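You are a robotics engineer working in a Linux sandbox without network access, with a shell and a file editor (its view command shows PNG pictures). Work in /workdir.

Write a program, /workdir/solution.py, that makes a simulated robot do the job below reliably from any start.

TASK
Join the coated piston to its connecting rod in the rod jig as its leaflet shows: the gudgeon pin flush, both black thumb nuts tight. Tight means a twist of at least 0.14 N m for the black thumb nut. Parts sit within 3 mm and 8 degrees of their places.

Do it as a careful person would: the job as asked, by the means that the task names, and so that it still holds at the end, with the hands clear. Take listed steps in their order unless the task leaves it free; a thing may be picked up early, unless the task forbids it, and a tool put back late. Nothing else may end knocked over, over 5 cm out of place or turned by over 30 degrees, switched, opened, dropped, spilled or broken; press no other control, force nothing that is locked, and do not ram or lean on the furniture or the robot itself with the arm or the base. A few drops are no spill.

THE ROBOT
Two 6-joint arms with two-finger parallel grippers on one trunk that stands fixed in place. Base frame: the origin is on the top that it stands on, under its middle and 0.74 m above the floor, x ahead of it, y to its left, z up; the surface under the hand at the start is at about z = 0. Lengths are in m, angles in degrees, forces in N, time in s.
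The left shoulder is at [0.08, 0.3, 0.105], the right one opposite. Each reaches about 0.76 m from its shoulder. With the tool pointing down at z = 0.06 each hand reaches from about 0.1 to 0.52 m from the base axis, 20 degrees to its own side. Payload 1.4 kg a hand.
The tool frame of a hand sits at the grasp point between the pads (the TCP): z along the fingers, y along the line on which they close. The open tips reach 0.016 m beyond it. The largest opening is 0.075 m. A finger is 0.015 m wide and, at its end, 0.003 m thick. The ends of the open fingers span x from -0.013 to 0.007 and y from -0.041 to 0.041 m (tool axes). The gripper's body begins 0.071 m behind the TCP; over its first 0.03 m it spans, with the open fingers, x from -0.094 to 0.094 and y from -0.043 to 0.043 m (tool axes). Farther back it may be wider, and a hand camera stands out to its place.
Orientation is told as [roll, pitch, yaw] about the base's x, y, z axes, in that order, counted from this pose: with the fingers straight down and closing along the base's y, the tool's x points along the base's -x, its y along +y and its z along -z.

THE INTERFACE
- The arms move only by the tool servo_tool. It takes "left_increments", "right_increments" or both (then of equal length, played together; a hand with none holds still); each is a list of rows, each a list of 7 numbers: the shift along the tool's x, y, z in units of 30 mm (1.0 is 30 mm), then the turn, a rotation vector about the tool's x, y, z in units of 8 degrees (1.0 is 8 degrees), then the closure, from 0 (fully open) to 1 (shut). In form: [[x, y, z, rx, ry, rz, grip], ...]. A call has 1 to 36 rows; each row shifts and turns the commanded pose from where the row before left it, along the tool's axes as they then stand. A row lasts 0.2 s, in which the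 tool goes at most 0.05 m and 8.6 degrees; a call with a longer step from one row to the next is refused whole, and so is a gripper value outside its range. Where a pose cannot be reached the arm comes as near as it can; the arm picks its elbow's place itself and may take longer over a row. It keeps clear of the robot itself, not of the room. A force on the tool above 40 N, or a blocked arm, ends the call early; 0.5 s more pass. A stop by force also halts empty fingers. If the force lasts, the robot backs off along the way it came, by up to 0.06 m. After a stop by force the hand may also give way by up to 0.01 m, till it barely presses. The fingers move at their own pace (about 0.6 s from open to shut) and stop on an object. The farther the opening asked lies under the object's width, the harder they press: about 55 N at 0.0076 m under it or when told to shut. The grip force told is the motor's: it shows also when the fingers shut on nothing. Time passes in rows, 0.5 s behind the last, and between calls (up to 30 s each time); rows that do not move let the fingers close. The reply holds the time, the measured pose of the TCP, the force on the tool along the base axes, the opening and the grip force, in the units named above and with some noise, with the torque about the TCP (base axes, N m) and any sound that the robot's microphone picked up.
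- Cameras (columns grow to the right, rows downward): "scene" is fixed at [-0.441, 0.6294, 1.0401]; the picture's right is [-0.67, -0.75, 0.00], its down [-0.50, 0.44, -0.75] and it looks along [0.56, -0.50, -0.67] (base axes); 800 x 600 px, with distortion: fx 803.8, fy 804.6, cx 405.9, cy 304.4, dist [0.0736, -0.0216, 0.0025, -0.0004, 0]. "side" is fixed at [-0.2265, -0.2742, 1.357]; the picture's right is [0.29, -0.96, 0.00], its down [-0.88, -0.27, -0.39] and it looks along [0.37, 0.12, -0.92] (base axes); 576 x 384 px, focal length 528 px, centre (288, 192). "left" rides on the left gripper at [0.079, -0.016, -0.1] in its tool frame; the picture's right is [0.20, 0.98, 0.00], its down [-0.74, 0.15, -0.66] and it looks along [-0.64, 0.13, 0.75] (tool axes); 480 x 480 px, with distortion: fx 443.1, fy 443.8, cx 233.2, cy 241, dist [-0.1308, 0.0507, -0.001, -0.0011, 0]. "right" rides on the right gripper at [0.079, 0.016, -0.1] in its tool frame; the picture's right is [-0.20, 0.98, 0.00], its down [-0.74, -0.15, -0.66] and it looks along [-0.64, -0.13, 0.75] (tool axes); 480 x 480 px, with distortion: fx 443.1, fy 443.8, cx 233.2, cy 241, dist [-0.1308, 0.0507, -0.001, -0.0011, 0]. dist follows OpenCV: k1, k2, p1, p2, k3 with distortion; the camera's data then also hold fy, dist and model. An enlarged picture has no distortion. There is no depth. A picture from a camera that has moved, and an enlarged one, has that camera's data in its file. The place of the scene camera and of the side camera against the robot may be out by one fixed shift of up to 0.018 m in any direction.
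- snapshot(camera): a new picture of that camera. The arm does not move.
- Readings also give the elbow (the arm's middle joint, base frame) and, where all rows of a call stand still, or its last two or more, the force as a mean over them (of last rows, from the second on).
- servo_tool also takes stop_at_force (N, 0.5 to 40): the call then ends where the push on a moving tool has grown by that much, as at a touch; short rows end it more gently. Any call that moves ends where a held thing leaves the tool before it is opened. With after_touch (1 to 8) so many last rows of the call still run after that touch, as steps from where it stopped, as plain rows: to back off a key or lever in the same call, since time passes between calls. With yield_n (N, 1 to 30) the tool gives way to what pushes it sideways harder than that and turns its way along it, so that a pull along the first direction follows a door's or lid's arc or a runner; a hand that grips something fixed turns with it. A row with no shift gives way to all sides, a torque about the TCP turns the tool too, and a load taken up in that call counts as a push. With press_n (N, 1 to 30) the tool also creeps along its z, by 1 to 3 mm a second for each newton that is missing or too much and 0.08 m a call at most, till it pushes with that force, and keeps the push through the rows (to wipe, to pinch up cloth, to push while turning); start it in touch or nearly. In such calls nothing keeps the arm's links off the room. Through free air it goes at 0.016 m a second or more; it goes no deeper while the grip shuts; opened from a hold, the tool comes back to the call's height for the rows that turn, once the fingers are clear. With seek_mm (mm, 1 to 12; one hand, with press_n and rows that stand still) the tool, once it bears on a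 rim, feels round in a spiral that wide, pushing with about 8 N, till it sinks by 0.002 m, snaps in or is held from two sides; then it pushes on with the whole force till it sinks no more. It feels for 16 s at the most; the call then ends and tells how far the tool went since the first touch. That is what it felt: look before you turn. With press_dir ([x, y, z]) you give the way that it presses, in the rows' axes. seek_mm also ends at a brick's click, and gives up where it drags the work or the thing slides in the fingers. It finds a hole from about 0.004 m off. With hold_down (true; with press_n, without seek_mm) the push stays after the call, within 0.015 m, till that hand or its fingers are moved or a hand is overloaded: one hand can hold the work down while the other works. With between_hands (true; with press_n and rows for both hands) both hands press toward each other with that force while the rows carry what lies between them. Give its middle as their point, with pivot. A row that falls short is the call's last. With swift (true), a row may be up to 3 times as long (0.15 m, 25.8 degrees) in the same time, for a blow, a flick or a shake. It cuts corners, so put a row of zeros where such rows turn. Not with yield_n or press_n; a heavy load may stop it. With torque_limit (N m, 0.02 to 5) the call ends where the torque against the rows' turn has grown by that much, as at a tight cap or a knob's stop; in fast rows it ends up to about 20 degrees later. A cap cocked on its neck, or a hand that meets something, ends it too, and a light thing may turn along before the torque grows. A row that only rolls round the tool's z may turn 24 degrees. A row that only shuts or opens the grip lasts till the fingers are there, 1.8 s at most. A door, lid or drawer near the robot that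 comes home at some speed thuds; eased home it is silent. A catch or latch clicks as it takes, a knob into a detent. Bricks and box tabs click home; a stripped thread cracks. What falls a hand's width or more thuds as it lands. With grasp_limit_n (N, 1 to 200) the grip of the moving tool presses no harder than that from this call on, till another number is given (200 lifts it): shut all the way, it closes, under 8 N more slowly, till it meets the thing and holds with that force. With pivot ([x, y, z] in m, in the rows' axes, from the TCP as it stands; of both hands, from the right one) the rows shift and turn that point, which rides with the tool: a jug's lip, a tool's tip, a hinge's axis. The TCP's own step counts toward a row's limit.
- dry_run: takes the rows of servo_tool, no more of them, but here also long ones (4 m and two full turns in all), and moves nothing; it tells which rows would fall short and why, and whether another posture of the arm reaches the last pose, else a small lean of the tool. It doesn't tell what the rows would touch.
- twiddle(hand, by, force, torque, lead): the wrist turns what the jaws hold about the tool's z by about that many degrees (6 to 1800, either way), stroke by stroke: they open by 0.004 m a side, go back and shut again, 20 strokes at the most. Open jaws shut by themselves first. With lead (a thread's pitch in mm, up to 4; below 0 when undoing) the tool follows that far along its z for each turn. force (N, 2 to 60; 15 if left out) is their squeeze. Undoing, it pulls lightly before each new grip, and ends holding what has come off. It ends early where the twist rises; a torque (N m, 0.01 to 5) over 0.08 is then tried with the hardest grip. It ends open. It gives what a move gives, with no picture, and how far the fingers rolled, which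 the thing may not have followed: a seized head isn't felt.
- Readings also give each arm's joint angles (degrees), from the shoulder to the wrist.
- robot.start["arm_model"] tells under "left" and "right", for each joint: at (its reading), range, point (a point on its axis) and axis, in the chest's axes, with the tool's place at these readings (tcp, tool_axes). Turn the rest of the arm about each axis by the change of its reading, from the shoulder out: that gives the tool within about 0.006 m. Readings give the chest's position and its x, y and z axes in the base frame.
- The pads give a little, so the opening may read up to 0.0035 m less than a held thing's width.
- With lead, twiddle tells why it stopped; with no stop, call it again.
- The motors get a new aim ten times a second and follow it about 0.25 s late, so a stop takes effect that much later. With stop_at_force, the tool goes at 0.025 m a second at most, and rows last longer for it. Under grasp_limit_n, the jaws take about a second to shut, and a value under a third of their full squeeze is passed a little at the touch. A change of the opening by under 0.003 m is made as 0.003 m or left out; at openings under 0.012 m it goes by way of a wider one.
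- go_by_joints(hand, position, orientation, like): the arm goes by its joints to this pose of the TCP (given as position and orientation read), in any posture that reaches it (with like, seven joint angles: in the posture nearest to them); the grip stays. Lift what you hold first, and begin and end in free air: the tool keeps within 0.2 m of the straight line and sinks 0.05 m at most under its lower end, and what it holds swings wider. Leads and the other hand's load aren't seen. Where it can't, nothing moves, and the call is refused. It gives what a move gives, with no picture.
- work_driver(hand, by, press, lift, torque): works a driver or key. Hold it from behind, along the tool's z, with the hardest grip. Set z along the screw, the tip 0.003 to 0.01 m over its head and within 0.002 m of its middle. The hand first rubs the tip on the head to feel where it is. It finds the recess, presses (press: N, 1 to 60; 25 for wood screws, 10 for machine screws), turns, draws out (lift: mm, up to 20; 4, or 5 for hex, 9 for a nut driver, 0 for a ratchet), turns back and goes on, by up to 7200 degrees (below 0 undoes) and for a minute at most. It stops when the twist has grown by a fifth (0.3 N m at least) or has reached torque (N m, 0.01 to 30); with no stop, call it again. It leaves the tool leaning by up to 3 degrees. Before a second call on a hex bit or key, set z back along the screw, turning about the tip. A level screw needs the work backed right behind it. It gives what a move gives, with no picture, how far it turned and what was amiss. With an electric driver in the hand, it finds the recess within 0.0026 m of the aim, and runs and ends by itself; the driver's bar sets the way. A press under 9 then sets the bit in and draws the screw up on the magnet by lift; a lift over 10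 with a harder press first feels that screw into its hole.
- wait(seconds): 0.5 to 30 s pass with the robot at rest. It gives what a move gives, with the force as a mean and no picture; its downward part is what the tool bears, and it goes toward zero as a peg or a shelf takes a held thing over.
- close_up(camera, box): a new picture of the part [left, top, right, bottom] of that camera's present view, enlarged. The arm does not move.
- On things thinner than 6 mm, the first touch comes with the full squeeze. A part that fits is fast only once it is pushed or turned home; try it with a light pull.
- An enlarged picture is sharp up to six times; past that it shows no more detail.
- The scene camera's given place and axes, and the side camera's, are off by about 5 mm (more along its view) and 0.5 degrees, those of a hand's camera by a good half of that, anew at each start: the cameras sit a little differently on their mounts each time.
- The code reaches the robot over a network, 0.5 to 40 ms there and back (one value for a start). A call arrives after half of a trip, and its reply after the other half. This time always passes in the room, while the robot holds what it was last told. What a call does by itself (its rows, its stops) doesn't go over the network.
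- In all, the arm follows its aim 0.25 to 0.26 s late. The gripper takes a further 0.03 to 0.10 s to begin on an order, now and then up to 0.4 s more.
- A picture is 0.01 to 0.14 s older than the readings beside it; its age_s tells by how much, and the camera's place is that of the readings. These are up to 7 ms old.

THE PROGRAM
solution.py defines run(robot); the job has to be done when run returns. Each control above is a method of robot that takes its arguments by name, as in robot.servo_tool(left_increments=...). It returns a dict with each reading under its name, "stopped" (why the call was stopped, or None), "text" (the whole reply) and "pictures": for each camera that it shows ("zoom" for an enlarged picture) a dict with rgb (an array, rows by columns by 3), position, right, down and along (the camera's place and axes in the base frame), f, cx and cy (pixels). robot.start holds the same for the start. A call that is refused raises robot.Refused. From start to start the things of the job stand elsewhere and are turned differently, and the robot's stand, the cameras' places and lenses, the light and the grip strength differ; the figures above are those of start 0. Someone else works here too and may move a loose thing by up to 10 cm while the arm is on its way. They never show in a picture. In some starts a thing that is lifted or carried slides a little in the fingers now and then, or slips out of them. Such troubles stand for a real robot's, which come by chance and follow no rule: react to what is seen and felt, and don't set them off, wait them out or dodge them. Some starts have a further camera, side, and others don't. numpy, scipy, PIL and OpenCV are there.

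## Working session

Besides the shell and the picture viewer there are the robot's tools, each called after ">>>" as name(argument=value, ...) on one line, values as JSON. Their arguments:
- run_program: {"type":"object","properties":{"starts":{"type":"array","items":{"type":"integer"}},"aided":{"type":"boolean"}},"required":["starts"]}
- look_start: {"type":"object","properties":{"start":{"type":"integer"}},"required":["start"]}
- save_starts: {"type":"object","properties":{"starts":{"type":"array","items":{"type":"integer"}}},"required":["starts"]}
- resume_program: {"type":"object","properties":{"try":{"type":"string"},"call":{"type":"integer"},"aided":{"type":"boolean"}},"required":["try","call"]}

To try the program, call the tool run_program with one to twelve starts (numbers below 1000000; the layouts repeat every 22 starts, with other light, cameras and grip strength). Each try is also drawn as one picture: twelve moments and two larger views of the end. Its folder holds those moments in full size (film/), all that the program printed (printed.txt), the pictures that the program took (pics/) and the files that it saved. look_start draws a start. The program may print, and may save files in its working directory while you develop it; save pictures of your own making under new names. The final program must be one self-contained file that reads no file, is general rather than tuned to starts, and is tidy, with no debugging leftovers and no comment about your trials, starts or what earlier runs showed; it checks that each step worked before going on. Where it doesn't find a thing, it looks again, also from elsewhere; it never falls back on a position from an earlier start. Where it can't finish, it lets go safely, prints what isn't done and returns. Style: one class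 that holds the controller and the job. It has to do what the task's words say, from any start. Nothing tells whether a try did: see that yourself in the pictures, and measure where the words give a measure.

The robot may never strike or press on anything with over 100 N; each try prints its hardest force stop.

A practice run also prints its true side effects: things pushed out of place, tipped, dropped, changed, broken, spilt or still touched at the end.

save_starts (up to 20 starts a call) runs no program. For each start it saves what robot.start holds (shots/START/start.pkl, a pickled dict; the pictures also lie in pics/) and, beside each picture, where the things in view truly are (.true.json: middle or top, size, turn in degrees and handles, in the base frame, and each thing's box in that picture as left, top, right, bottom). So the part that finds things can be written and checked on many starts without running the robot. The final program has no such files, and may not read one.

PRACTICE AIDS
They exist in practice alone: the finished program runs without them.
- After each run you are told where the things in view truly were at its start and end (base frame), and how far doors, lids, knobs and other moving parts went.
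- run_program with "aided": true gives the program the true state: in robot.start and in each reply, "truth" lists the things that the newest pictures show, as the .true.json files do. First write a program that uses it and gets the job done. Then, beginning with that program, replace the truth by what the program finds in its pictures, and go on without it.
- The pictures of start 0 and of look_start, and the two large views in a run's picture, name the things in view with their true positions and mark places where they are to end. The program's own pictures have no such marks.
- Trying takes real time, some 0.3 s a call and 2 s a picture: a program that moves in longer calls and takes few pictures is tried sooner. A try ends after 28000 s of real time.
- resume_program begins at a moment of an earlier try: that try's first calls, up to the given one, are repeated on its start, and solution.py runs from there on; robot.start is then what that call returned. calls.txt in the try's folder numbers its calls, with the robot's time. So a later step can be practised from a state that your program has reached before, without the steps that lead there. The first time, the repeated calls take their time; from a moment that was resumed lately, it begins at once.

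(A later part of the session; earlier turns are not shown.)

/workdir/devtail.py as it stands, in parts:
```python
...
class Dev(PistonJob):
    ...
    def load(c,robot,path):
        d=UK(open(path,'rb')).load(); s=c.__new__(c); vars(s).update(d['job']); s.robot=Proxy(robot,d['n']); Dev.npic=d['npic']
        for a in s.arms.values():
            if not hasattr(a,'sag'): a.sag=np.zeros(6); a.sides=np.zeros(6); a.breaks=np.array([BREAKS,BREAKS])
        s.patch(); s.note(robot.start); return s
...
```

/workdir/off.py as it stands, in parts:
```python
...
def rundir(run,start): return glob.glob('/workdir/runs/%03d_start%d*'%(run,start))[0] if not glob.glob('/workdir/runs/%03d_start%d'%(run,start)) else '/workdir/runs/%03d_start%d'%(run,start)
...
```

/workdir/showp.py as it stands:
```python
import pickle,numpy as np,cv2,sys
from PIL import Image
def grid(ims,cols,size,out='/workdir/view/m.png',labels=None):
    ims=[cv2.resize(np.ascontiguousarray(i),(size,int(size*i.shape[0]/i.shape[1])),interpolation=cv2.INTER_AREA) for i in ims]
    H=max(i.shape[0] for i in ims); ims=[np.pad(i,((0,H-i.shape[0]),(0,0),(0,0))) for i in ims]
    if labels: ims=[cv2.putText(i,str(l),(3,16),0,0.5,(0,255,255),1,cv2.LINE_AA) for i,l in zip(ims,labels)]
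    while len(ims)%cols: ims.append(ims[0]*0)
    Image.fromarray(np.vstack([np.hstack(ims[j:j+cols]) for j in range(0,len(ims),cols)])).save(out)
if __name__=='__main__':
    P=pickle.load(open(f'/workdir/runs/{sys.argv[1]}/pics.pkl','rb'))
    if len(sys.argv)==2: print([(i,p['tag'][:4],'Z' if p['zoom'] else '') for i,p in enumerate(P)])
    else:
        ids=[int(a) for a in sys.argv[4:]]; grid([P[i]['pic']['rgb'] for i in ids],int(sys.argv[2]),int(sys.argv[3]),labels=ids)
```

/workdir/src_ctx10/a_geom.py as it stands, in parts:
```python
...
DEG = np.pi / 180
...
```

```bash
cd /workdir && sed -n 69,135p runs/028_start15/log.txt | cut -c1-200; cat src/h_parts.py
```

```text
PICK piston piston right 21.5 at [170.27   8.35   0.26] tilts [10, 10] tcp [-3.7   0.   45.31] z [ 0.17  0.   -0.98] x [-0.98  0.   -0.17] way [0. 0. 1.] cpu 47
  grip right 61.6 -> 60.2 0.0
  #64 r   pis 57/1046 4.7
  settle True 0 1.7 -> [-1.56 -0.61  0.04 |-0.10  0.02  0.33] F [-1.9, -3.0, -2.4]
  #65 r   pis 56/1037 2.0
  settle True 2 3.2 -> [ 0.07  0.42 -0.09 | 0.75 -0.38  0.12] F [0.9, -1.7, -1.9]
  #66 r   pis 58/984 1.5
  settle True 5 0.7 -> [ 0.09  0.28 -0.17 | 0.46 -0.23  0.06] F [-0.8, -1.3, -0.4]
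  grip right 0.0 -> 51.5 29.4
  #67 r   pis 59/978 1.6
  #68 r [-2.01 -1.07 97.26 | 0.06  0.15 -0.57]  jig 73/310 1.1 pis 61/977 0.2
 watcher True az 80 el 13 d 270
  #69 r [-1.96 -0.86 97.54 | 0.14  0.15 -0.59]  jig 71/308 0.1 cup 66/109 2.3 pis 60/979 0.1
  #70 l [-3.35 -0.57 99.30 | 0.18  0.01 -0.20]  jig 61/252 2.9 pis 77/535 2.8
  settle True 4 3.4 -> [-0.01  0.06 -0.20 |-0.50  0.64  0.25] F [0.4, -0.6, -2.2]
  #71 r [-0.40  0.75 99.37 | 0.50 -0.65 -0.07]  jig 73/298 1.0 cup 69/123 0.7 pis 60/967 0.1
  #72 l [-0.32  0.73 99.29 | 0.50 -0.63 -0.04]  jig 59/237 0.2 pis 78/515 0.3
  #73 r [ 0.37  0.12 70.14 | 0.15 -0.17 -0.09]  jig 73/407 0.4 cup 67/80 0.3 pis 57/962 0.0
  #74 l [ 0.37  0.12 70.11 | 0.13 -0.20 -0.12]  jig 63/375 0.2 pis 73/520 0.7
  #75 r [-1.13 -1.09 40.56 |-0.11  0.12  0.38]  jig 68/712 0.5 cup 67/81 0.7 pis 59/658 0.1
  #76 l [-0.90 -1.17 40.15 |-0.16  0.11  0.33]  jig 67/587 0.4 cup 68/248 0.9 pis 73/544 0.9
  #77 r [ 0.38 -0.59 23.86 |-0.13  0.01 -0.09]  jig 67/873 0.5 cup 67/81 0.5 pis 60/540 0.3
  #78 l [ 0.47 -0.66 23.68 |-0.23  0.06 -0.15]  jig 66/871 0.5 cup 69/291 0.5 pis 72/609 0.3
  #79 r [ 0.37 -0.25 19.75 |-0.08 -0.06 -0.09]  jig 66/892 0.2 cup 67/73 1.1 pis 61/484 0.1
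  #80 l [ 0.39 -0.25 19.69 |-0.06 -0.06 -0.13]  jig 66/914 0.1 cup 72/211 0.4 pis 74/602 0.3
  settle True 1 3.7 -> [ 0.19  0.43 -1.45 | 0.09 -0.40  0.21] F [0.4, 1.0, -2.3]
  #81 r [-0.08 -0.46 17.45 |-0.06  0.39 -0.20]  jig 67/865 0.2 cup 71/75 0.7 pis 60/469 0.1
  #82 l [-0.14 -0.46 17.53 |-0.06  0.37 -0.24]  jig 66/930 0.1 cup 73/196 0.1 pis 73/602 0.2
 watcher True az 128 el 37 d 273
  #83 r [ 0.09 -0.70 17.86 |-0.04  0.36 -0.28]  jig 67/882 0.1 cup 68/76 0.5 pis 60/469 0.1
  #84 l [ 0.23 -0.59 17.81 | 0.06  0.35 -0.26]  jig 65/761 3.5 cup 74/144 1.0 pis 74/748 0.3
 thread cup 11.5
  settle True 3 4.1 -> [ 0.10 -0.01  0.22 |-0.58 -0.15  0.37] F [0.0, 0.1, -1.5]
  #85 r [-0.14 -0.22 13.45 | 0.46  0.15 -0.35]  jig 67/853 0.3 cup 69/71 0.4 pis 60/422 0.1
  #86 l [ 0.01 -0.21 13.41 | 0.48  0.07 -0.40]  jig 66/781 0.1 cup 80/145 0.6 pis 72/731 0.2
  settle False 8 4.3 -> [ 0.36 -0.36 -1.90 |-0.17 -0.95 -0.05] F [1.1, 0.2, 0.5]
  #87 r [-0.52 -0.17 11.50 |-0.93  0.73  0.17]  jig 66/834 0.4 cup 58/49 2.0 pis 46/417 0.8
  #88 l [-0.63 -0.10 11.37 |-0.78  0.25 -0.20]  jig 67/779 0.1 cup 72/144 0.9 pis 48/766 0.5
  settle True 6 1.8 -> [-0.14 -0.05 -0.23 | 0.71  0.14 -0.13] F [-2.1, -1.2, -2.9]
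  #89 r [ 5.00  0.57 13.20 |-0.11 -6.60  0.06]  jig 67/835 0.3 cup 69/70 2.0 pis* 55/454 4.0
  #90 l [ 5.14  0.49 13.23 |-0.04 -6.68  0.15]  jig 65/740 0.0 cup 76/149 1.5 pis 71/810 0.5
  settle False 16 6.2 -> [-0.26  0.00 -0.25 |-1.28  4.33 -0.07] F [-0.5, 0.1, -2.0]
  #91 r [ 0.70 -0.02 13.07 | 1.29 -4.41  0.04]  jig 67/645 0.5 cup 68/69 1.1 pis 56/432 0.1
  #92 l [ 1.17  0.06 12.81 | 1.30 -4.43  0.08]  jig 47/786 0.1 cup 59/207 1.6 pis 72/754 0.5
  settle False 16 2.7 -> [ 0.73  0.44  2.14 |-1.22  3.68 -0.04] F [-0.7, 1.3, -2.9]
  #93 r [-0.81 -0.58 10.73 | 1.21 -3.67  0.02]  jig 67/650 0.3 cup 64/64 0.2 pis 57/396 0.1
  #94 l [-0.68 -0.56 10.70 | 1.18 -3.65  0.02]  jig 45/801 0.1 cup 57/208 1.0 pis 72/678 0.1
  settle True 9 3.2 -> [-0.13  0.06  0.29 |-0.20  0.08 -0.08] F [0.1, 0.3, -1.2]
  #95 r [ 0.67 -0.40 12.57 | 0.30 -0.29  0.02]  jig 65/798 0.7 cup 65/72 1.4 pis 57/535 0.3
  #96 l [ 0.93 -0.34 12.61 | 0.30 -0.36  0.04]  jig 50/772 0.1 cup 56/212 0.5 pis 72/788 0.6
  settle True 7 1.1 -> [ 0.03  0.01  0.09 |-0.55  0.12  0.05] F [0.0, 1.2, -2.0]
  #97 r [ 0.05  0.46 12.87 | 0.57 -0.21 -0.02]  jig 66/779 0.5 cup 66/62 1.2 pis 57/546 0.1
  #98 l [ 0.20  0.48 12.82 | 0.52 -0.14 -0.06]  jig 52/772 0.1 cup 62/205 0.2 pis 73/791 0.2
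  settle False 8 3.8 -> [ 2.49 -0.20 -0.64 |-0.29 -0.84 -0.02] F [2.1, 1.1, -0.4]
  #99 r [-2.80  0.03  9.96 | 0.33  0.51 -0.73]  jig 64/820 0.4 cup 60/46 1.3 pis* 47/535 4.6
  #100 l [-2.44  0.07  9.70 | 0.28  0.36 -0.92]  jig 49/796 0.1 cup 58/213 9.5 pis 49/660 2.1
 through
  settle False 5 4.7 -> [ 4.42  0.32 -2.79 |-0.31 -1.01  1.02] F [2.0, 2.1, -0.9]
  #101 r [-4.63 -0.26  8.74 | 0.03  0.75 -1.26]  jig 63/842 0.4 cup 55/29 0.4 pis* 45/478 0.7
  #102 l [ 1.13  0.98 10.46 | 0.53 -8.81 -0.29]  jig 64/819 0.6 cup 60/215 1.9 pis* 70/719 5.7
TROUBLE the piston has jammed
REGROUP piston
TROUBLE in regroup .py", line 1882, in put_down
    self.carry_to(hand, frame(EZ * LIFT) @ pose)
    ~~~~~~~~~~~~~^^^^^^^^^^^^^^^^^^^^^^^^^^^^^^^
  File "solution.py", line 1867, in carry_to
    self.go(hand, pose @ inverse(arm.hold))

    # ------------------------------------------------------------ finding the parts

    def prepare(self, view):
        """Adds to a view its colours, and marks the pixels that show known things."""
        view.screens = view.screens + [(POSTS, self.jig.pose)] + self.things(self.jig)
        view.colours = colour_maps(view, self.wood[view.camera])
        view.known = silhouette(view, view.screens + [self.room['furniture'], self.room['leaflet']], 3)
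        plate = silhouette(view, [(JIG, self.jig.pose)], 2) & ~view.known
        if plate.any():
            lines, scale = np.zeros(plate.shape, np.uint8), pixels_per_metre(view, self.jig.pose[:3, 3])
            for spot in project(view, visible_edges(view, [(JIG, self.jig.pose)], [], 2)[0]):
                cv2.circle(lines, spot.round().astype(int), int(2 * MM * scale) + 1, 1, -1)
            differs = standing_out(view, scale) * (lines == 0)
            for colour in ('grey', 'black', 'white'):
                view.colours[colour][plate] *= differs[plate]
        for likeness in view.colours.values():
            likeness *= ~view.known

    def floors(self, shape, pose):
        """The heights that a part can rest on where it is: the table's, and the plate's or the tray's if it is over them."""
        floors = [0.0]
        for (support, place), height in (((JIG, self.jig.pose), PLATE), (self.room.get('tray', (TRAY, None)), TRAY_HEIGHT)):
            if place is not None:
                over = np.abs(carry(inverse(place) @ pose, shape.points)[:, :2]) < support.points[:, :2].max(0) + 3 * MM
                floors += [height * MM] * int(over.all(1).any())
        return floors

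    def found(self, part, pose, eye):
        """Takes a pose for a loose part, slid along the line from an eye onto what it rests on."""
        floors, lowest = self.floors(part.shape, pose), carry(pose, part.shape.points)[:, 2].min()
        part.pose = lowered(eye, part.shape, pose, min(floors, key=lambda floor: abs(floor - lowest)))
        self.unsettle(part, [4, 4, 0.7 if len(floors) == 1 else 3], [4, 4, 5], anew=True)

    def missing(self):
        return [part for part in self.parts if part.pose is None]

    def candidates(self, view, kind, quest):
        """Fits of a kind of part at those spots of the work area where a view shows its colour."""
        shape, fits = SHAPES[kind], []
        likeness = view.colours[KINDS[kind].colour] * silhouette(view, [(WORK_AREA, self.jig.pose)])
        for spot in blob_spots(view, likeness, shape.radius, shape.radius / 2, 5):
            fits.append(part_fit(view, kind, lying_poses(kind, quest.rests, spot), quest.slack, 0.7 * shape.radius, 2))
        return sorted((each for each in fits if each.shown > 0.6 and each.score > 0.3 and each.merit > 0.22),
                      key=lambda each: -each.merit)

    def identify(self, camera, part, quest, pose):
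        """Enlarges a supposed part; tells whether it is that one."""
        middle = carry(pose, part.shape.middle)
        view = self.picture(camera, middle, 2 * part.shape.radius + 0.03)
        self.prepare(view)
        best = part_fit(view, part.kind, [pose] + lying_poses(part.kind, quest.rests, middle), quest.slack, 0.012, 4)
        stands_out = best.colour > best.around + 0.25 or KINDS[part.kind].colour != 'white'
        if best.score < quest.least or best.shown < 0.7 or best.colour < 0.3 or not stands_out:
            return False
        for kind in {other.kind for other in self.missing() if other.shape.radius > part.shape.radius}:
            rival = part_fit(view, kind, lying_poses(kind, KINDS[kind].rests, middle), KINDS[kind].slack, 0.025, 3)
            if rival.score > LEAST_SCORE and rival.colour > 0.3 and rival.merit > 0.8 * best.merit:
                if np.linalg.norm(carry(rival.pose, SHAPES[kind].middle) - middle) < 0.6 * SHAPES[kind].radius:
                    return False
        self.found(part, best.pose, view.pose[:3, 3])
        return True

    def examine(self, view, thorough=False):
        """Finds those missing parts that a new view shows; a thorough look allows for any way in which they may lie."""
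        self.find_tray(view)
        self.prepare(view)
        for part in self.missing():
            kind = KINDS[part.kind]
            quest = Record(rests=kind.rests, slack=kind.slack, least=LEAST_SCORE + 0.05)
            if thorough:
                quest = Record(rests=kind.rests + kind.rare, slack=LEANING, least=LEAST_SCORE)
            if any(self.identify(view.camera, part, quest, each.pose) for each in self.candidates(view, part.kind, quest)[:2]):
                self.place_view(view)
                self.prepare(view)

    def scan(self, hand, cells, thorough):
        """Looks for the missing parts at some spots of the table; gives the spots that were not seen."""
        if self.missing() and len(cells):
            for view in self.scanning_views(hand, cells):
                cells = cells[~self.cells_shown(view, cells, view.screens)]
                self.examine(view, thorough)
                if not self.missing():
                    break
        return cells

    def survey(self):
        """Finds the jig, learns both arms' errors from it and finds the parts."""
        self.find_jig()
        self.room['unseen'] = (WORK_AREA, self.jig.pose)
        cells = self.table_cells()
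        for hand in HANDS:
            for view in self.calibrating_views(hand):
                cells = cells[~self.cells_shown(view, cells, view.screens)]
                self.examine(view)
            near = cells[:, 1] > (0.05 if hand == 'left' else -1)
            cells = np.r_[cells[~near], self.scan(hand, cells[near], False)]
            self.park(hand)
        self.recover()

    def recover(self, spot=None):
        """Looks for the missing parts, in any turn that they can lie in: round a spot first, then all over the table."""
        self.room['unseen'] = (WORK_AREA, self.jig.pose)
        everywhere = self.table_cells()
        near = [] if spot is None else everywhere[np.linalg.norm((everywhere - spot)[:, :2], axis=1) < 0.125]
        for cells in (near, everywhere):
            for hand in HANDS if len(near) and spot[1] > 0.05 else HANDS[::-1]:
                if self.missing() and len(cells):
                    cells = self.scan(hand, cells, True)
                    self.park(hand)
        del self.room['unseen']
```

```bash
cd /workdir && cat src/b_things.py
```

```text
# ---------------------------------------------------------------- the things of the job

PLATE, CUP_FLOOR, BORE, ROD_LENGTH, CAP_BLOCK = 8.4, 2.25, 29.35, 73.35, 15.7
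STUD, STUD_LENGTH = 28.0, 29.3


def jig_mesh():
    solids = [block(-74.35, 74.35, -59.45, 59.45, 0, PLATE), tube(29.4, 33.9, PLATE, PLATE + 3.1, sides=48)]
    for a in (1, -1):
        solids.append(block(a * 37.8, a * 48.75, -13.35, 13.35, PLATE, PLATE + 93.75))
        for b in (1, -1):
            lip = [(8.45, 76.2), (13.35, 76.2), (13.35, 94.15), (10.75, 94.15), (8.45, 90.1)]
            solids += [prism([(b * y, PLATE + z) for y, z in lip], a * 33.05, a * 37.8, 'x'),
                       tube(2, 4.9, PLATE, PLATE + 2, at=(a * 62.85, b * 47.85, 0), sides=16)]
    return mesh(*solids)


def piston_mesh():
    profile = [(0, 0), *((25.8, z) for z in (0, 18.25, 20.5, 38.45, 41.15, 45.7)), (23.8, 45.7), (21, 40), (21, 8), (0, 8)]
    points, faces = lathe(profile, sides=48)
    flat = np.isin(np.arange(len(points)) % len(profile), (3, 4))
    points[flat, 1] = np.clip(points[flat, 1], -23.85 * MM, 23.85 * MM)
    solids = [(points, faces)]
    solids += [tube(24.8, 25.82, *groove, sides=48) for groove in ((6.4, 7.8), (11.2, 12.35), (15.45, 17.15))]
    for a in (1, -1):
        solids += [block(-12.7, 12.7, a * 8.25, a * 19.8, 8, 40.45),
                   tube(0, 8.4, a * 8.2, a * 23.9, axis='y', at=(0, 0, BORE))]
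    return mesh(*solids)


def rod_mesh():
    solids = [tube(8.55, 11.6, -7.65, 7.65, axis='y'), prism([(-5.75, 9.9), (5.75, 9.9), (11, 52.5), (-11, 52.5)], -1, 1),
              tube(16.65, 23, -7.85, 7.85, axis='y', at=(0, 0, ROD_LENGTH), arc=(180, 360))]
    for a in (1, -1):
        solids += [prism([(a * 6.75, 8.4), (a * 12.05, 52.5), (a * 9.05, 52.5), (a * 3.85, 9.4)], -5.65, 5.65),
                   block(a * 17.45, a * 36.65, -7.7, 7.7, ROD_LENGTH - 21.4, ROD_LENGTH - 0.05),
                   tube(0, 2.5, ROD_LENGTH - 1, ROD_LENGTH + STUD_LENGTH, at=(a * STUD, 0, 0), sides=16)]
    return mesh(*solids)


def cap_mesh():
    solids = [tube(16.85, 22.3, -7.9, 7.9, axis='y', arc=(0, 180))]
    for a in (1, -1):
        solids += [block(a * 20.5, a * 36.9, -7.75, 7.75, 0.05, CAP_BLOCK),
                   tube(0, 3.05, 1, CAP_BLOCK + 0.05, at=(a * STUD, 0, 0), sides=16)]
    return mesh(*solids)


def flanged(inner, outer, rim, inside, outside):
    return [(inner, -outside), (rim, -outside), (rim, -inside), (outer, -inside),
            (outer, inside), (rim, inside), (rim, outside), (inner, outside)]


JIG = jig_mesh()
POSTS = mesh(block(33, 50, -14, 14, 0, 104), block(-50, -33, -14, 14, 0, 104))
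SHAPES = dict(
    cup=mesh(lathe([(0, 0), (29, 0), (29, 13.75), (26.55, 13.75), (26.55, CUP_FLOOR), (0, CUP_FLOOR)], sides=48)),
    piston=piston_mesh(),
    rod=rod_mesh(),
    pin=mesh(lathe([(4.6, -24.3), (6.85, -24.3), (8, -22.8), (8, 22.8), (6.85, 24.3), (4.6, 24.3)], axis='y'), gloss=2.5),
    shell=mesh(lathe(flanged(13.8, 16.45, 19.5, 8.4, 10.4), axis='y', arc=(180, 360))),
    spool=mesh(lathe(flanged(0, 13.6, 16.05, 11.1, 15.25), axis='y')),
    cap=cap_mesh(),
    nut=mesh(lathe([(2.8, 0), (5.05, 0), (5.05, 8.65), (9.95, 8.65), (9.95, 18.55), (9.1, 19.6), (2.8, 19.6)])))

UPRIGHT, OVERTURNED, ON_FACE = np.eye(4), turned(EY, 180), turned(EX, 90)
ON_EDGE, ON_SKIRT = turned(EY, 65), [ON_FACE @ turned(EZ, roll) for roll in range(0, 180, 30)]
FLAT, LEANING = np.array([0.01, 0.01, 0.01, 0.03, 0.03, 0.2]), np.array([0.01, 0.01, 0.01, 0.2, 0.2, 0.2])

# The turns that leave a part the same.
TWO_WAYS = np.array([UPRIGHT, turned(EZ, 180)])
ROUND_Z = np.array([turned(EZ, angle) for angle in range(0, 360, 15)])
ROUND_Y = np.array([way @ turned(EY, angle) for way in TWO_WAYS for angle in range(0, 360, 10)])

# For each kind of part: its colour, its symmetry, the turns that it usually and rarely lies in, how flat it lies, its
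# weight and the squeeze that it is held with (N), its play when in place, and where it can be held: a point (mm), the
# fingers' line and the width.
KINDS = dict(
    cup=Record(colour='red', alike=ROUND_Z, rests=[UPRIGHT], rare=[OVERTURNED, ON_FACE], slack=FLAT, weight=0.1, squeeze=10,
               play=spread((0.3, 0.3, 0.2), (0.15, 0.15, 1)), grips=[((0, 0, 12), EY, 58.5)]),
    piston=Record(colour='grey', alike=TWO_WAYS, rests=[UPRIGHT], rare=[OVERTURNED, *ON_SKIRT], slack=FLAT, weight=1.2, squeeze=30,
                  play=spread((0.8, 0.8, 0.3), (0.2, 0.2, 3)),
                  grips=[((0, 0, 41.6), (x, 1, 0), 51.5) for x in (-0.6, 0, 0.6)]),
    rod=Record(colour='grey', alike=TWO_WAYS, rests=[ON_FACE], rare=[ON_EDGE], slack=FLAT, weight=2.1, squeeze=50,
               play=spread((0.7, 0.9, 0.4), (1, 0.6, 1.5)),
               grips=[((0, 0, z), EX, 23) for z in (30, 36, 41.5)] + [((0, 0, 91), EX, 61.5)]),
    pin=Record(colour='white', alike=ROUND_Y, rests=[UPRIGHT], rare=[ON_FACE], slack=LEANING, weight=0.5, squeeze=40,
               play=spread((0.8, 1.5, 0.4), (0.6, 1, 2)), grips=[((0, 18, 0), EX, 16)]),
    shell=Record(colour='copper', alike=TWO_WAYS, rests=[UPRIGHT, OVERTURNED], rare=[ON_FACE], slack=LEANING, weight=0.1,
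                 squeeze=14, play=spread((0.6, 1.2, 0.5), (1.5, 3, 2)),
                 grips=[((x, 0, z), EY, 21) for x, z in ((0, -18), (9, -15), (15.5, -7))]),
    spool=Record(colour='white', alike=ROUND_Y, rests=[UPRIGHT], rare=[ON_FACE], slack=LEANING, weight=0.3, squeeze=14,
                 play=spread((0.6, 1.3, 0.5), (1.5, 1, 2)), grips=[((0, 0, 0), EY, 30.5)]),
    cap=Record(colour='grey', alike=TWO_WAYS, rests=[UPRIGHT], rare=[ON_FACE], slack=FLAT, weight=1.1, squeeze=35,
               play=spread((0.7, 1.2, 0.5), (1.5, 0.8, 1.5)), grips=[((x, 0, z), EY, 16) for x, z in ((0, 21), (28, 11))]),
    nut=Record(colour='black', alike=ROUND_Z, rests=[UPRIGHT], rare=[OVERTURNED, ON_FACE], slack=LEANING, weight=0.1,
               squeeze=20, play=spread((0.8, 1.2, 0.7), (1.5, 1.5, 1)), grips=[((0, 0, 14), EY, 20)]))
# Poorer grips, for moving a part on the table when it is hemmed in or has fallen over.
SPARE_GRIPS = dict(cup=[((0, 0, 4), EY, 58.5)], rod=[((24, 0, 67), EY, 15.5)], pin=[((0, 0, 0), EY, 49)],
                   piston=[((0, 0, z), rest[0, :3], 51.5) for z in (5, 30) for rest in ON_SKIRT],
                   shell=[((0, 9.4, -3), EX, 39)], spool=[((0, 13, 0), EX, 32)], cap=[((0, 0, 8), EX, 74)])
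PARTS = ('cup', 'piston', 'rod', 'shell', 'shell', 'spool', 'cap', 'pin', 'nut', 'nut')


def gate(mate, contact, lead, millimetres, degrees):
    return Record(mate=mate, contact=contact * MM, lead=lead * MM, fit=spread(millimetres, degrees))


def step(name, kind, place, run, gates, drop=1, ways=(EZ,), back=BACK_OFF):
    return [Record(name=name, kind=kind, place=place, way=way, run=run * MM, drop=drop * MM, back=back,
                   gates=[Record(point=-each.lead * way @ place[:3, :3], **vars(each)) for each in gates]) for way in ways]


def above(height, aside=0):
    return frame((aside * MM, 0, height * MM))


# The leaflet's steps, each with its ways. A part's place is given in the jig's axes. It comes in along a way (the run,
# mm) and is let go the drop (mm) short of its place. At a gate, so many mm short of its place, it meets a close fit with
# a mate: there a point that leads it by so many mm has to be lined up within so many mm and degrees, in the jig's axes.
CUP_SEAT = PLATE + 0.4
SMALL_END = CUP_SEAT + CUP_FLOOR + BORE
BIG_END = SMALL_END + ROD_LENGTH
STUD_GATE = gate('rod', STUD_LENGTH - CAP_BLOCK, 0, (0.4, 0.4, 0.8), (2, 2, 6))
STEPS = [step('cup', 'cup', above(CUP_SEAT), 101, [gate('jig', 2.7, 0, (0.4, 0.4, 0.8), (0.8, 0.8, 6))], 0.3),
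         step('piston', 'piston', above(CUP_SEAT + CUP_FLOOR), 99, [gate('cup', 11.5, 0, (0.5, 0.5, 0.8), 0.9)]),
         step('rod', 'rod', above(SMALL_END), 50,
              [gate('piston', 22.7, 11, (1.2, 0.4, 0.8), 1.1), gate('jig', 10.3, -52, (0.4, 0.7, 0.8), 0.8),
               gate('piston', 3.3, 11, (2.5, 0.35, 0.8), (1, 1.5, 2))]),
         step('gudgeon pin', 'pin', above(SMALL_END), 65,
              [gate('piston', 48.2, 24.3, (0.6, 1, 0.6), (0.9, 6, 0.9))], 20, (EY, -EY)),
         step('lower shell', 'shell', above(BIG_END - 0.5), 56, [gate('rod', 10.8, 10, (1, 0.3, 0.8), (1, 1.5, 0.7))]),
         step('journal', 'spool', above(BIG_END - 1), 52, [gate('lower shell', 8.8, 0, (1, 0.35, 0.8), (0.9, 6, 0.9))]),
         step('upper shell', 'shell', above(BIG_END - 0.4) @ OVERTURNED, 38,
              [gate('journal', 8, 0, (1, 0.35, 0.8), (1, 1.5, 0.9))], 4),
         step('cap', 'cap', above(BIG_END), 42,
              [gate('rod', STUD_LENGTH, 0, (0.35, 0.35, 0.8), (0.8, 0.6, 0.5)),
               gate('upper shell', 8.7, 0, (0.8, 0.35, 0.8), (1.2, 1, 1))], 4),
         step('near nut', 'nut', above(BIG_END + CAP_BLOCK, -STUD), 19, [STUD_GATE], 7, back=6 * MM),
         step('far nut', 'nut', above(BIG_END + CAP_BLOCK, STUD), 19, [STUD_GATE], 7, back=6 * MM)]

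# The mates that tell only where they are, and whose turn they share. The bearing's parts are centred on the rod before
# they are let go, so that their plays don't add up.
GUIDES = dict(cup='jig', shell='rod', spool='rod')
CENTRING = Record(mate='rod', contact=0, point=np.zeros(3), fit=spread((2, 0.25, 2), (2, 6, 2)))
PUSH_GATE = Record(mate='piston', point=np.zeros(3), fit=spread((1, 0.4, 1), 3))
FLUSH, PUSH_OPENING = 0.8 * MM, 11.5 * MM
SHOVE, HARDEST_SHOVE = 2, 10
NUT_OPENING, NUT_SQUEEZE, THREAD_START, STROKES, TIGHT = 30 * MM, 35, 5 * MM, 40, 0.25
ATTEMPTS, LEAN = 6, 14
HOVER, ENTERED = 1.5 * MM, 1.2 * MM
NUDGES = [np.array(signs) * size for size in (1.5, 3)
          for signs in ((0, 0, 0), (0, 0, 0), (1, 1, 1), (-1, -1, -1), (1, -1, -1), (-1, 1, 1))]


def on_table(shape, turn, spot=(0, 0), height=0.0):
    """The pose of a shape that lies in some turn with its middle over a spot."""
    middle = carry(turn, shape.middle)
    return frame((spot[0] - middle[0], spot[1] - middle[1], height - carry(turn, shape.points)[:, 2].min())) @ turn


def nearest_up(kind, rests, pose):
    """Of the directions of a part that point up in some rests, the one that does so most nearly in a pose."""
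    ups = np.concatenate([(rest @ KINDS[kind].alike)[:, 2, :3] for rest in rests]) @ pose[:3, :3].T
    return ups[np.argmax(ups[:, 2])]


def tipped(kind, pose, rests, most):
    """A part's pose on the table, tipped toward the nearest of some rests by some degrees at most."""
    shape, up = SHAPES[kind], nearest_up(kind, rests, pose)
    turn = turned(np.cross(up, EZ) / (np.hypot(*up[:2]) + 1e-9), min(angle_between(up, EZ), most))
    return on_table(shape, turn @ frame(axes=pose[:3, :3]), carry(pose, shape.middle), carry(pose, shape.points)[:, 2].min())


def pinch_width(shape, tool):
    """The opening at which the fingers meet a shape, with 2 mm to spare round them."""
    x, y, z = carry(inverse(tool), cloud(shape, 2 * MM)).T
    depth, back, front = (np.array(FINGER)[::-1, :3] * MM).T
    inside = np.min([x - np.interp(z, depth, back), np.interp(z, depth, front) - x, depth[-1] - z], axis=0)
    return 2 * np.abs(y[inside > -2 * MM]).max() if z.min() > -0.055 else np.inf


@cache
def grasps(kind, spare=False):
    """The ways to hold a kind of part: the tool's poses in its axes, the widths and how good each hold is."""
    found, tried = [], set()
    grips = [(*grip, 0) for grip in KINDS[kind].grips] + [(*grip, 4) for grip in SPARE_GRIPS.get(kind, []) * spare]
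    for (point, line, width, penalty), side in product(grips, (1, -1)):
        y = side * unit(np.array(line, float))
        level = frame(np.array(point) * MM, np.c_[np.cross(y, -EZ), y, -EZ])
        for tilt in range(0, 360, 5):
            centred = level @ turned(EY, tilt)
            alike = [tuple(each.ravel()) for each in (KINDS[kind].alike @ centred).round(4)]
            if alike[0] in tried:
                continue
            tried.update(alike)
            for bite, back in product((2, 3.5, 5, 7, 11), (0, 3)):
                tool = centred @ frame((back * MM, 0, (bite - FINGER[0][0]) * MM))
                pinch = pinch_width(SHAPES[kind], tool)
                if pinch < (width + 3) * MM:
                    merit = np.interp(bite, (2, 5, 11), (2, 6, 7)) + 0.05 * back * (bite - 4) - penalty
                    found.append((tool, pinch, merit))
    return Record(**dict(zip(('tools', 'widths', 'merits'), map(np.array, zip(*found)))))


def nut_grasp(tilt):
    """The tool's pose in a nut's axes, with the fingers on all of its knurl and tilted about the line between them."""
    return frame((0, 0, 14 * MM), DOWN) @ turned(EY, tilt) @ frame((4 * MM, 0, (6 - FINGER[0][0]) * MM))


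NUT_TILTS = np.arange(-25, 26, 5)
NUT_GRASPS = Record(tools=np.array([nut_grasp(tilt) for tilt in NUT_TILTS]), widths=np.full(len(NUT_TILTS), 20 * MM),
                    merits=6 - np.abs(NUT_TILTS) / 10)


def setting_grasps(kind):
    return NUT_GRASPS if kind == 'nut' else grasps(kind)


@cache
def pushes():
    """The ways in which the fingertips can stand against the pin's end, astride its hole, in the form of grasps."""
    tips, found = body_points(hand_bodies(np.eye(4), PUSH_OPENING)[:2], MM), []
    for slant, side in product(range(0, 75, 5), (90, -90)):
        tool = turned(EX, 90 + slant) @ turned(EZ, side)
        _, y, z = carry(tool, tips).T
        found.append((frame((0, 24.8 * MM - y.min(), -z[y < y.min() + 0.3 * MM].mean())) @ tool, PUSH_OPENING, 6 - slant / 30))
    return Record(**dict(zip(('tools', 'widths', 'merits'), map(np.array, zip(*found)))))


# What else stands on the bench: the leaflet and the tray, and in the jig's axes the trolley, the wall and other work.
LEAFLET = mesh(prism([(0, 0), (147, 258), (149, 258), (2, 0)], -206, 206))
LEAFLET_ROOM = mesh(prism([(-8, 0), (139, 262), (155, 262), (8, 0)], -213, 213))
TRAY_HEIGHT = 7
TRAY = mesh(block(-35.2, 35.2, -100.6, 100.6, 0, TRAY_HEIGHT))
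FURNITURE = mesh(block(-400, 380, -700, -345, -20, 155), block(-60, 90, -530, -450, 0, 205),
                 block(-450, -310, -560, -420, 0, 420), block(370, 380, -600, 750, 0, 600),
                 block(-130, 175, 345, 600, 0, 50), prism([(175, 0), (370, 0), (323, 260)], 350, 750))
LEAFLET_ZONE = mesh(prism([(175, 0), (370, 0), (323, 260)], -350, 350))
WORK_AREA = mesh(block(-280, 290, -345, 335, 0, 45))
```

```bash
cd /workdir && python off.py 028_start15 4 400 15:86,88,90,92,98,100,102,101 2>&1 | tail -3; sed -n 1,40p off.py
```

```text
    a=sys.argv; plain='-p' in a; a=[x for x in a if x!='-p']; run,cols,size=map(int,a[1:4]); ims=[];lab=[]
                                                              ^^^^^^^^^^^^^
ValueError: invalid literal for int() with base 10: '028_start15'
# offline access to a checkpoint: from off import *; j=ck(14,0,'survey')
import sys; sys.path.insert(0,'/workdir')
from solution import *
from showp import grid
import solution
solution.LOG=sys.stdout
def rundir(run,start): return glob.glob('/workdir/runs/%03d_start%d*'%(run,start))[0] if not glob.glob('/workdir/runs/%03d_start%d'%(run,start)) else '/workdir/runs/%03d_start%d'%(run,start)
def ck(run,start,name):
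    d=UK(open(rundir(run,start)+'/ck_%s.pkl'%name,'rb')).load(); s=Dev.__new__(Dev); vars(s).update(d['job']); s.patch()
    for a in s.arms.values():
        if not hasattr(a,'sag'): a.sag=np.zeros(6); a.sides=np.zeros(6); a.breaks=np.array([BREAKS,BREAKS])
    return s
def getview(run,start,n):
    d=UK(open(rundir(run,start)+'/v/%03d.pkl'%n,'rb')).load(); v=Record(**d); v.rgb=cv2.imdecode(d['png'],1); v.tones=cv2.GaussianBlur(np.log(v.rgb.astype(np.float32)+25),(0,0),.8); v.responses={}; return v
def draw(v,plain=False,spacing=7):
    img=v.rgb.copy()
    if not plain:
        B=[(sh,v.pose@T) for k,r,s,sh,T in v.drawn]
        for (k,r,s,sh,T),b in zip(v.drawn,B):
            P,A=visible_edges(v,[b],[x for x in v.things if not(x[0] is sh and np.linalg.norm(x[1][:3,3]-b[1][:3,3])<.01 and angle_between(x[1][:3,2],b[1][:3,2])<90)],spacing)
            for u,w in project(v,P): cv2.circle(img,(int(u*16),int(w*16)),12,(0,255,0) if r else (255,0,0),-1,cv2.LINE_AA,4)
    return img
if __name__=='__main__':
    a=sys.argv; plain='-p' in a; a=[x for x in a if x!='-p']; run,cols,size=map(int,a[1:4]); ims=[];lab=[]
    for x in a[4:]:
        st,ns=x.split(':')
        for n in ns.split(','): ims.append(draw(getview(run,int(st),int(n)),plain)); lab.append('%s:%s'%(st,n))
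    grid(ims,cols,size,labels=lab)
```

```bash
cd /workdir && python off.py 28 3 400 15:86,88,90,98,100,102 2>&1 | tail -3
```

```text
(no output)
```

View /workdir/view/m.png

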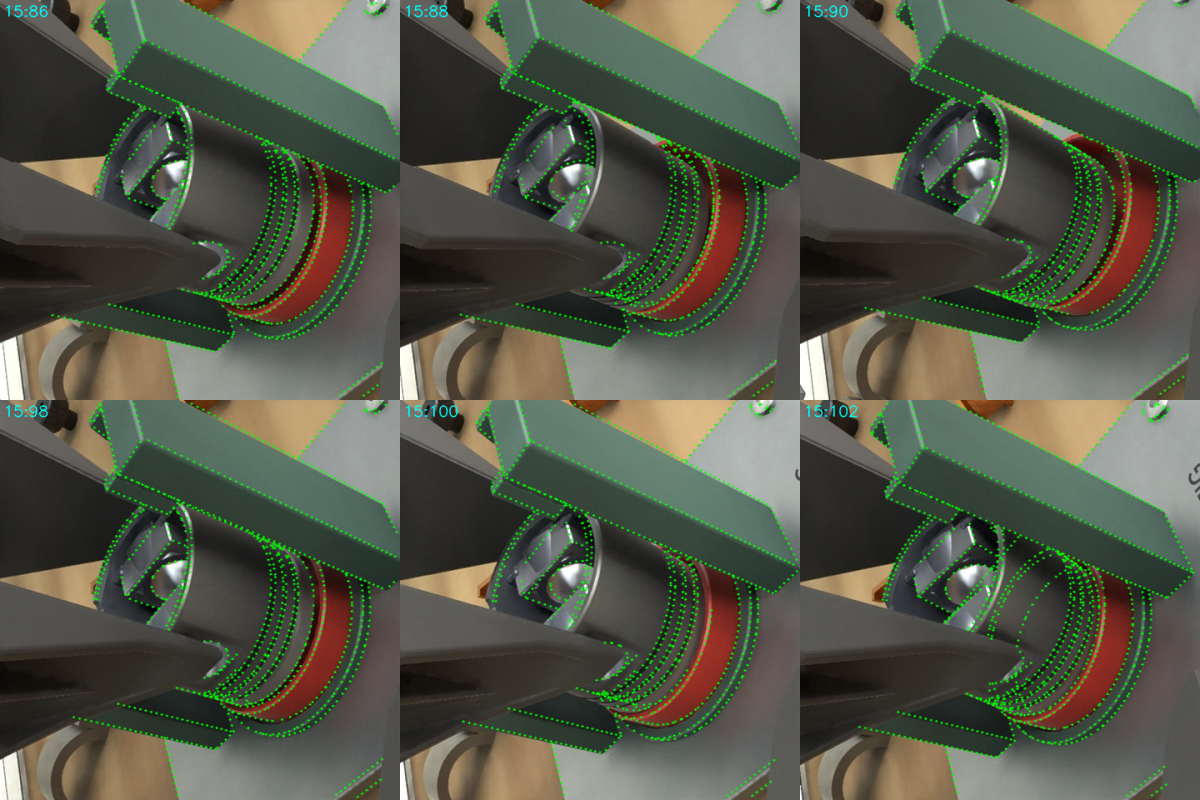

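```bash
cd /workdir && cat > t80.py <<'E'
from off import *
P=pickle.load(open(rundir(28,15)+'/pulses.pkl','rb'))
idx=[i for i,p in enumerate(P) if p[0]=='right' and p[8]=='piston']
print(idx[0],idx[-1],len(P))
for i in idx[-75:]:
    h,b,c,a,n,r,br,q,k,F,M=P[i]
    print(i,n,'aim-b',(a[0]-b)/DEG,'moved',(r-b)/DEG,'F',F)
print(P[idx[-1]][7])
E
python t80.py | cut -c1-170 | awk 'NR==1||NR>12' | head -70; cat t67.py | head -30
```

```text
111 212 213
149 2 aim-b [ 0.29 -0.46 -2.    0.86  0.69 -0.06] moved [ 0.03  0.02 -0.49  0.28  0.03  0.01] F [1.7, 1.2, -0.7]
150 2 aim-b [ 0.26  1.9  -0.26  0.64 -0.07 -0.07] moved [ 0.09  0.15 -0.03  0.2  -0.01 -0.  ] F [3.5, 1.1, -1.9]
151 4 aim-b [-1.68 -0.46 -0.26 -0.2   1.82 -0.07] moved [-1.44 -0.06  0.11 -0.1   1.27  0.02] F [2.1, 1.8, -0.8]
152 4 aim-b [-0.13 -0.46 -0.26 -0.2   0.93 -1.46] moved [-0.05  0.05 -0.03  0.01  0.32 -0.92] F [0.9, 0.8, -1.5]
153 2 aim-b [-0.08  2.02 -1.45 -0.2   0.99  0.01] moved [ 0.02  0.38 -0.08  0.02  0.03  0.01] F [0.2, 0.3, -2.1]
154 2 aim-b [-0.1  -0.46 -2.04  1.05  0.98 -0.  ] moved [-0.   -0.03 -0.47  0.38  0.09 -0.  ] F [3.5, 2.0, -0.5]
155 2 aim-b [-0.09  1.82 -0.26  0.41 -0.02 -0.  ] moved [ 0.08  0.08 -0.01  0.02 -0.04 -0.01] F [0.1, 0.4, -2.1]
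156 2 aim-b [-0.17  1.83 -0.25  0.45 -0.76  0.01] moved [-0.08  0.01  0.01 -0.01  0.01  0.01] F [-0.5, 0.1, -2.0]
157 2 aim-b [-0.09  1.79 -0.26  0.99  0.96 -0.  ] moved [ 0.1   0.06 -0.05  0.18  0.02  0.  ] F [0.4, 0.6, -0.9]
158 4 aim-b [-0.13 -0.46 -0.25 -0.19 -0.02  0.74] moved [-0.07 -0.04  0.01 -0.01 -0.    0.07] F [1.4, 0.3, -1.5]
159 2 aim-b [-0.06  1.85 -0.25  0.76 -0.02  0.12] moved [-0.04  0.14 -0.03  0.12 -0.02 -0.08] F [1.4, 0.6, -1.7]
160 2 aim-b [-0.02 -0.46 -0.25 -0.18  1.09  0.2 ] moved [-0.01 -0.01  0.01 -0.    0.1  -0.  ] F [0.7, 1.3, -0.9]
161 2 aim-b [-0.01 -0.46 -0.25 -0.19  0.91  0.2 ] moved [-0.   -0.   -0.   -0.01  0.04 -0.  ] F [1.2, 1.3, -1.3]
162 2 aim-b [-0.01 -0.46 -0.25 -0.19 -0.72  0.21] moved [ 0.01  0.01 -0.01 -0.   -0.03  0.  ] F [1.0, 1.7, -1.3]
163 2 aim-b [-0.02 -0.46 -0.25 -0.19  0.95  0.2 ] moved [-0.02 -0.02  0.    0.01  0.09 -0.01] F [1.0, 0.7, -1.7]
164 2 aim-b [-0.   -0.46 -0.25 -0.19 -0.89  0.21] moved [-0.   0.  -0.   0.  -0.1 -0. ] F [1.2, 0.5, -0.8]
165 2 aim-b [ 0.   -0.46 -0.25 -0.19  0.94  0.21] moved [ 0.01 -0.02 -0.    0.01  0.04  0.01] F [1.8, 1.7, -1.8]
166 2 aim-b [-0.01 -0.46 -0.25 -0.19 -0.75  0.21] moved [-0.01  0.   -0.01 -0.   -0.01 -0.01] F [3.0, 1.1, -0.5]
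167 2 aim-b [ 0.   -0.46 -0.25 -0.19  0.86  0.21] moved [-0.01 -0.04  0.03 -0.01  0.06 -0.  ] F [1.0, 1.9, -0.9]
168 2 aim-b [ 0.01 -0.46 -0.25 -0.19 -0.87  0.22] moved [-0.   -0.    0.    0.01 -0.16 -0.  ] F [1.9, 1.3, -1.8]
169 2 aim-b [ 0.01 -0.46 -0.25 -0.19  1.06  0.22] moved [ 0.02  0.01 -0.01 -0.01  0.07  0.01] F [1.4, 0.4, -0.8]
170 2 aim-b [-0.01 -0.46 -0.25 -0.19  0.89  0.21] moved [-0.05 -0.01 -0.    0.    0.05 -0.02] F [2.1, 1.2, -1.3]
171 2 aim-b [ 0.04  1.74 -0.25 -0.19  0.93  0.22] moved [ 0.08  0.06 -0.03  0.09  0.01  0.03] F [-0.3, -0.2, -3.7]
172 2 aim-b [-0.04  1.95 -1.38 -0.18 -0.85  0.19] moved [-0.08  0.37 -0.   -0.06 -0.01 -0.03] F [-0.7, 1.3, -2.9]
173 2 aim-b [ 0.05 -0.46 -2.5   1.74  1.08  0.22] moved [-0.02 -0.02 -0.84  0.56  0.07  0.03] F [0.7, 1.1, -0.5]
174 2 aim-b [ 0.07  2.13 -0.25  1.1   0.99  0.19] moved [ 0.09  0.57 -0.09  0.44  0.    0.  ] F [1.2, 0.5, -2.0]
175 2 aim-b [-0.02 -0.46 -1.64  0.72 -0.93  0.19] moved [ 0.08 -0.   -0.27  0.23 -0.12 -0.01] F [0.2, 0.8, -2.7]
176 4 aim-b [-0.13  3.63 -4.66  3.69 -0.02  0.02] moved [-0.18  3.01 -3.97  3.32  0.03 -0.07] F [0.7, 1.4, -0.6]
177 2 aim-b [ 0.04  2.28 -0.02  0.85  1.29  0.09] moved [-0.04  0.69  0.04  0.25  0.1  -0.01] F [0.7, 1.7, -2.6]
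178 2 aim-b [ 0.08 -2.18 -0.02 -0.17  1.24  0.1 ] moved [-0.01 -0.   -0.   -0.01  0.19 -0.  ] F [0.0, 0.6, -1.3]
179 2 aim-b [ 0.09 -2.4  -0.02 -0.17 -0.9   0.11] moved [ 0.02 -0.09 -0.02 -0.08 -0.    0.01] F [1.5, 1.1, -0.4]
180 2 aim-b [ 0.07 -2.32 -0.02  0.48 -1.05  0.1 ] moved [ 0.09 -0.06 -0.    0.04 -0.11 -0.  ] F [0.5, 0.8, -0.7]
181 2 aim-b [-0.02 -0.45 -0.02 -0.17 -1.08  0.1 ] moved [-0.04  0.    0.    0.01 -0.09 -0.01] F [0.1, 0.3, -1.2]
182 2 aim-b [ 0.02 -0.45 -0.02  0.75  1.26  0.12] moved [-0.04 -0.   -0.01  0.02  0.2   0.02] F [0.2, 1.2, -2.0]
183 2 aim-b [ 0.06 -0.45 -0.02  0.89 -0.02  0.1 ] moved [-0.04 -0.01  0.02  0.02  0.01 -0.01] F [1.3, 1.3, -1.1]
184 2 aim-b [ 0.11 -0.45 -0.02  0.97  1.01  0.11] moved [-0.02  0.01 -0.03  0.24  0.07 -0.01] F [0.7, 1.6, -2.0]
185 2 aim-b [ 0.13 -0.45 -0.02 -1.4  -0.02  0.12] moved [-0.02 -0.01 -0.   -0.26  0.01 -0.01] F [-1.0, 0.5, -2.7]
186 2 aim-b [ 0.15 -0.45 -0.02  0.94  0.96  0.13] moved [ 0.1  -0.01  0.    0.38 -0.01  0.  ] F [-0.2, 0.0, -2.5]
187 2 aim-b [ 0.05 -0.45 -0.02 -1.51 -1.04  0.13] moved [-0.01 -0.02  0.02 -0.27 -0.19 -0.  ] F [1.4, 0.8, -1.3]
188 2 aim-b [ 0.06 -0.45 -0.02 -0.18  1.18  0.14] moved [-0.07  0.02 -0.02  0.06  0.22  0.01] F [0.0, 1.2, -2.0]
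189 2 aim-b [ 0.13  2.59 -0.02 -1.31 -1.    0.12] moved [ 0.14  0.2  -0.02 -0.2  -0.11  0.01] F [0.5, -0.5, -2.2]
190 2 aim-b [-0.02  2.67 -0.02 -0.18 -1.21  0.11] moved [-0.18  0.08  0.04  0.13 -0.02 -0.03] F [-0.7, 1.0, -1.8]
191 2 aim-b [ 0.17  2.77 -0.02 -1.15 -0.02  0.14] moved [-0.01  0.01 -0.01 -0.02  0.09 -0.01] F [1.3, 0.5, -1.0]
192 2 aim-b [ 0.18  3.13 -0.02 -0.17 -0.02  0.15] moved [0.03 0.4  0.02 0.42 0.31 0.02] F [0.0, 0.1, -0.4]
193 2 aim-b [ 0.15 -0.45 -0.01 -2.13 -1.72  0.13] moved [-0.02  0.01 -0.01 -0.01 -0.01 -0.01] F [3.7, 1.4, 0.3]
194 2 aim-b [ 0.16 -0.45 -0.01 -2.35 -1.86  0.14] moved [ 0.12  0.   -0.01 -0.   -0.05  0.01] F [-1.9, -0.2, -2.4]
195 2 aim-b [ 0.05 -0.45 -0.01 -2.6  -2.33  0.13] moved [ 0.11 -0.04 -0.    0.11 -0.04  0.  ] F [0.6, 0.5, -2.6]
196 2 aim-b [-0.06 -0.45 -0.01 -3.08 -2.8   0.12] moved [-0.13 -0.   -0.   -0.09 -0.12 -0.01] F [2.1, 1.1, -0.4]
197 2 aim-b [ 0.07  2.57 -0.01 -2.47 -1.2   0.14] moved [-0.02  0.03 -0.02  0.07  0.01  0.03] F [-2.0, 0.2, -1.9]
198 2 aim-b [ 0.09  2.97 -0.01 -2.85 -1.36  0.11] moved [-0.04  0.12  0.    0.11  0.04 -0.01] F [1.0, 1.0, -0.4]
199 2 aim-b [ 0.13  3.13 -0.01 -3.38 -1.51  0.12] moved [ 0.08  0.06  0.    0.1   0.06 -0.01] F [0.7, 0.7, -2.0]
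200 2 aim-b [ 0.06  3.41 -0.01 -3.88 -2.07  0.13] moved [-0.09  0.11 -0.02  0.09  0.02  0.01] F [1.9, 1.2, 0.5]
201 4 aim-b [-0.13 -0.45 -0.01 -1.88 -0.01  0.02] moved [-0.03 -0.02  0.02 -0.04  0.09 -0.02] F [2.0, 2.1, -0.9]
202 33 aim-b [ -0.13  -0.3  -20.12  20.56  -0.01   0.02] moved [ -0.24  -1.25 -19.09  20.1    0.03  -0.11] F [-2.7, -0.1, -2.0]
203 4 aim-b [-0.13 -0.5   1.44 -1.25 -0.01  0.02] moved [-0.09 -0.03  0.42 -0.32  0.01  0.01] F [-0.6, 0.3, -1.7]
204 4 aim-b [-0.13 -0.45  0.01 -0.17 -0.01  0.02] moved [-0.16  0.02 -0.01 -0.02 -0.01 -0.09] F [-0.7, 1.0, -3.0]
205 4 aim-b [-0.13 -0.45 -0.01 -0.15 -0.01  0.02] moved [-0.25  0.   -0.09  0.03  0.03 -0.07] F [-0.4, 0.8, -2.3]
206 4 aim-b [-0.13 -0.46  1.08 -0.93 -0.01  0.02] moved [-0.04 -0.04  0.19 -0.2  -0.03 -0.02] F [-1.1, 0.6, -2.8]
207 4 aim-b [-0.13 -0.44 -0.09 -0.09 -0.01  0.02] moved [-0.09 -0.   -0.01  0.    0.    0.  ] F [-2.0, 1.2, -2.6]
208 4 aim-b [-0.13 -0.44 -0.07 -0.1  -0.01  0.02] moved [-0.08  0.03 -0.1   0.07  0.01  0.01] F [-3.8, 0.1, -3.6]
209 4 aim-b [-0.13 -0.45  0.   -0.17 -0.01  0.02] moved [-0.12 -0.02 -0.08  0.02 -0.02 -0.01] F [-1.8, -0.1, -2.2]
210 4 aim-b [-0.13 -0.46  1.11 -0.97 -0.01  0.02] moved [-0.26  0.01  0.07 -0.15  0.01 -0.08] F [-0.5, 1.7, -2.1]
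211 4 aim-b [-0.13 -0.45  0.02 -0.18 -0.01  0.02] moved [-0.23  0.01 -0.08  0.03 -0.01 -0.12] F [-2.9, -0.2, -3.2]
212 4 aim-b [-0.13 -0.46  1.09 -0.95 -0.01  0.02] moved [-0.11 -0.01 -0.02 -0.03 -0.01 -0.  ] F [-2.3, 0.4, -2.9]
[14.9, 13.5, 0.0, 82.8, 82.5, 91.5, 12.5]
from off import *
def report(j,hand,tool,opening,part):
    arm=j.arms[hand]; q=backward(arm.base,tool); fr=link_frames(arm.base,q)
    B=dict(fing=body_points(hand_bodies(tool,opening)[:2],3*MM),palm=carry(tool,cloud(PALM,6*MM)),cam=carry(tool,cloud(CAMERA_BODY[hand],6*MM)),links=np.concatenate([carry(fr[k],LINK_POINTS[k]) for k in LINK_POINTS]))
    O={**j.room,**{'%s%d'%(t.kind,k):(t.shape,t.pose) for k,t in enumerate([j.jig,*j.parts]) if t is not part and t.pose is not None}}
    out=[]
    for n,o in O.items():
        T=cKDTree(body_points([o],2*MM))
        for b,P in B.items():
            d=T.query(P)[0].min()
            if d<dict(fing=.004,palm=.008,cam=.008,links=.014)[b]: out.append('%s-%s %.1f'%(b,n,d*1e3))
    return out
if __name__=='__main__':
    j=ck(27,14,'survey')
    for a in j.arms.values(): a.read=PARKED.copy()
    for p in j.parts: print(p.kind,carry(inverse(j.jig.pose),p.pose[:3,3])*1e3)
    print('leaflet',(inverse(j.jig.pose)@j.room['leaflet'][1])[:3,3]*1e3,rotation_vector(inverse(j.jig.pose)@j.room['leaflet'][1])/DEG,j.jig.pose[:3,3])
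    q=j.loose('cup')[0]; S=j.surroundings(q)
    for least in (2,1.2,.7,.4):
        j.least_room=least*MM; t=time.time()
        p=j.choose(q,grasps('cup'),[[j.table_stop(q.pose)]],S); print(least,p and (p.hand,p.rating,(q.pose@p.tools[0])[:3,2],(q.pose@p.tools[0])[:3,0]),time.time()-t)
        if p:
            for L in (0,.009,.022,.045): print('   ',L,report(j,p.hand,backed(q.pose@p.tools[0],L),p.width+.01,q))
    j=ck(27,14,'gudgeon_pin')
    for a in j.arms.values(): a.read=PARKED.copy()
    q=j.loose('pin')[0]; S=j.surroundings(q)
    for step in STEPS[3]:
      for least in (2,1.2,.7,.4,.1):
        j.least_room=least*MM
        stop=j.jig_stop(step,3*MM); stop.move,stop.back,stop.gap=stop.move*.033/step.run,0,0
```

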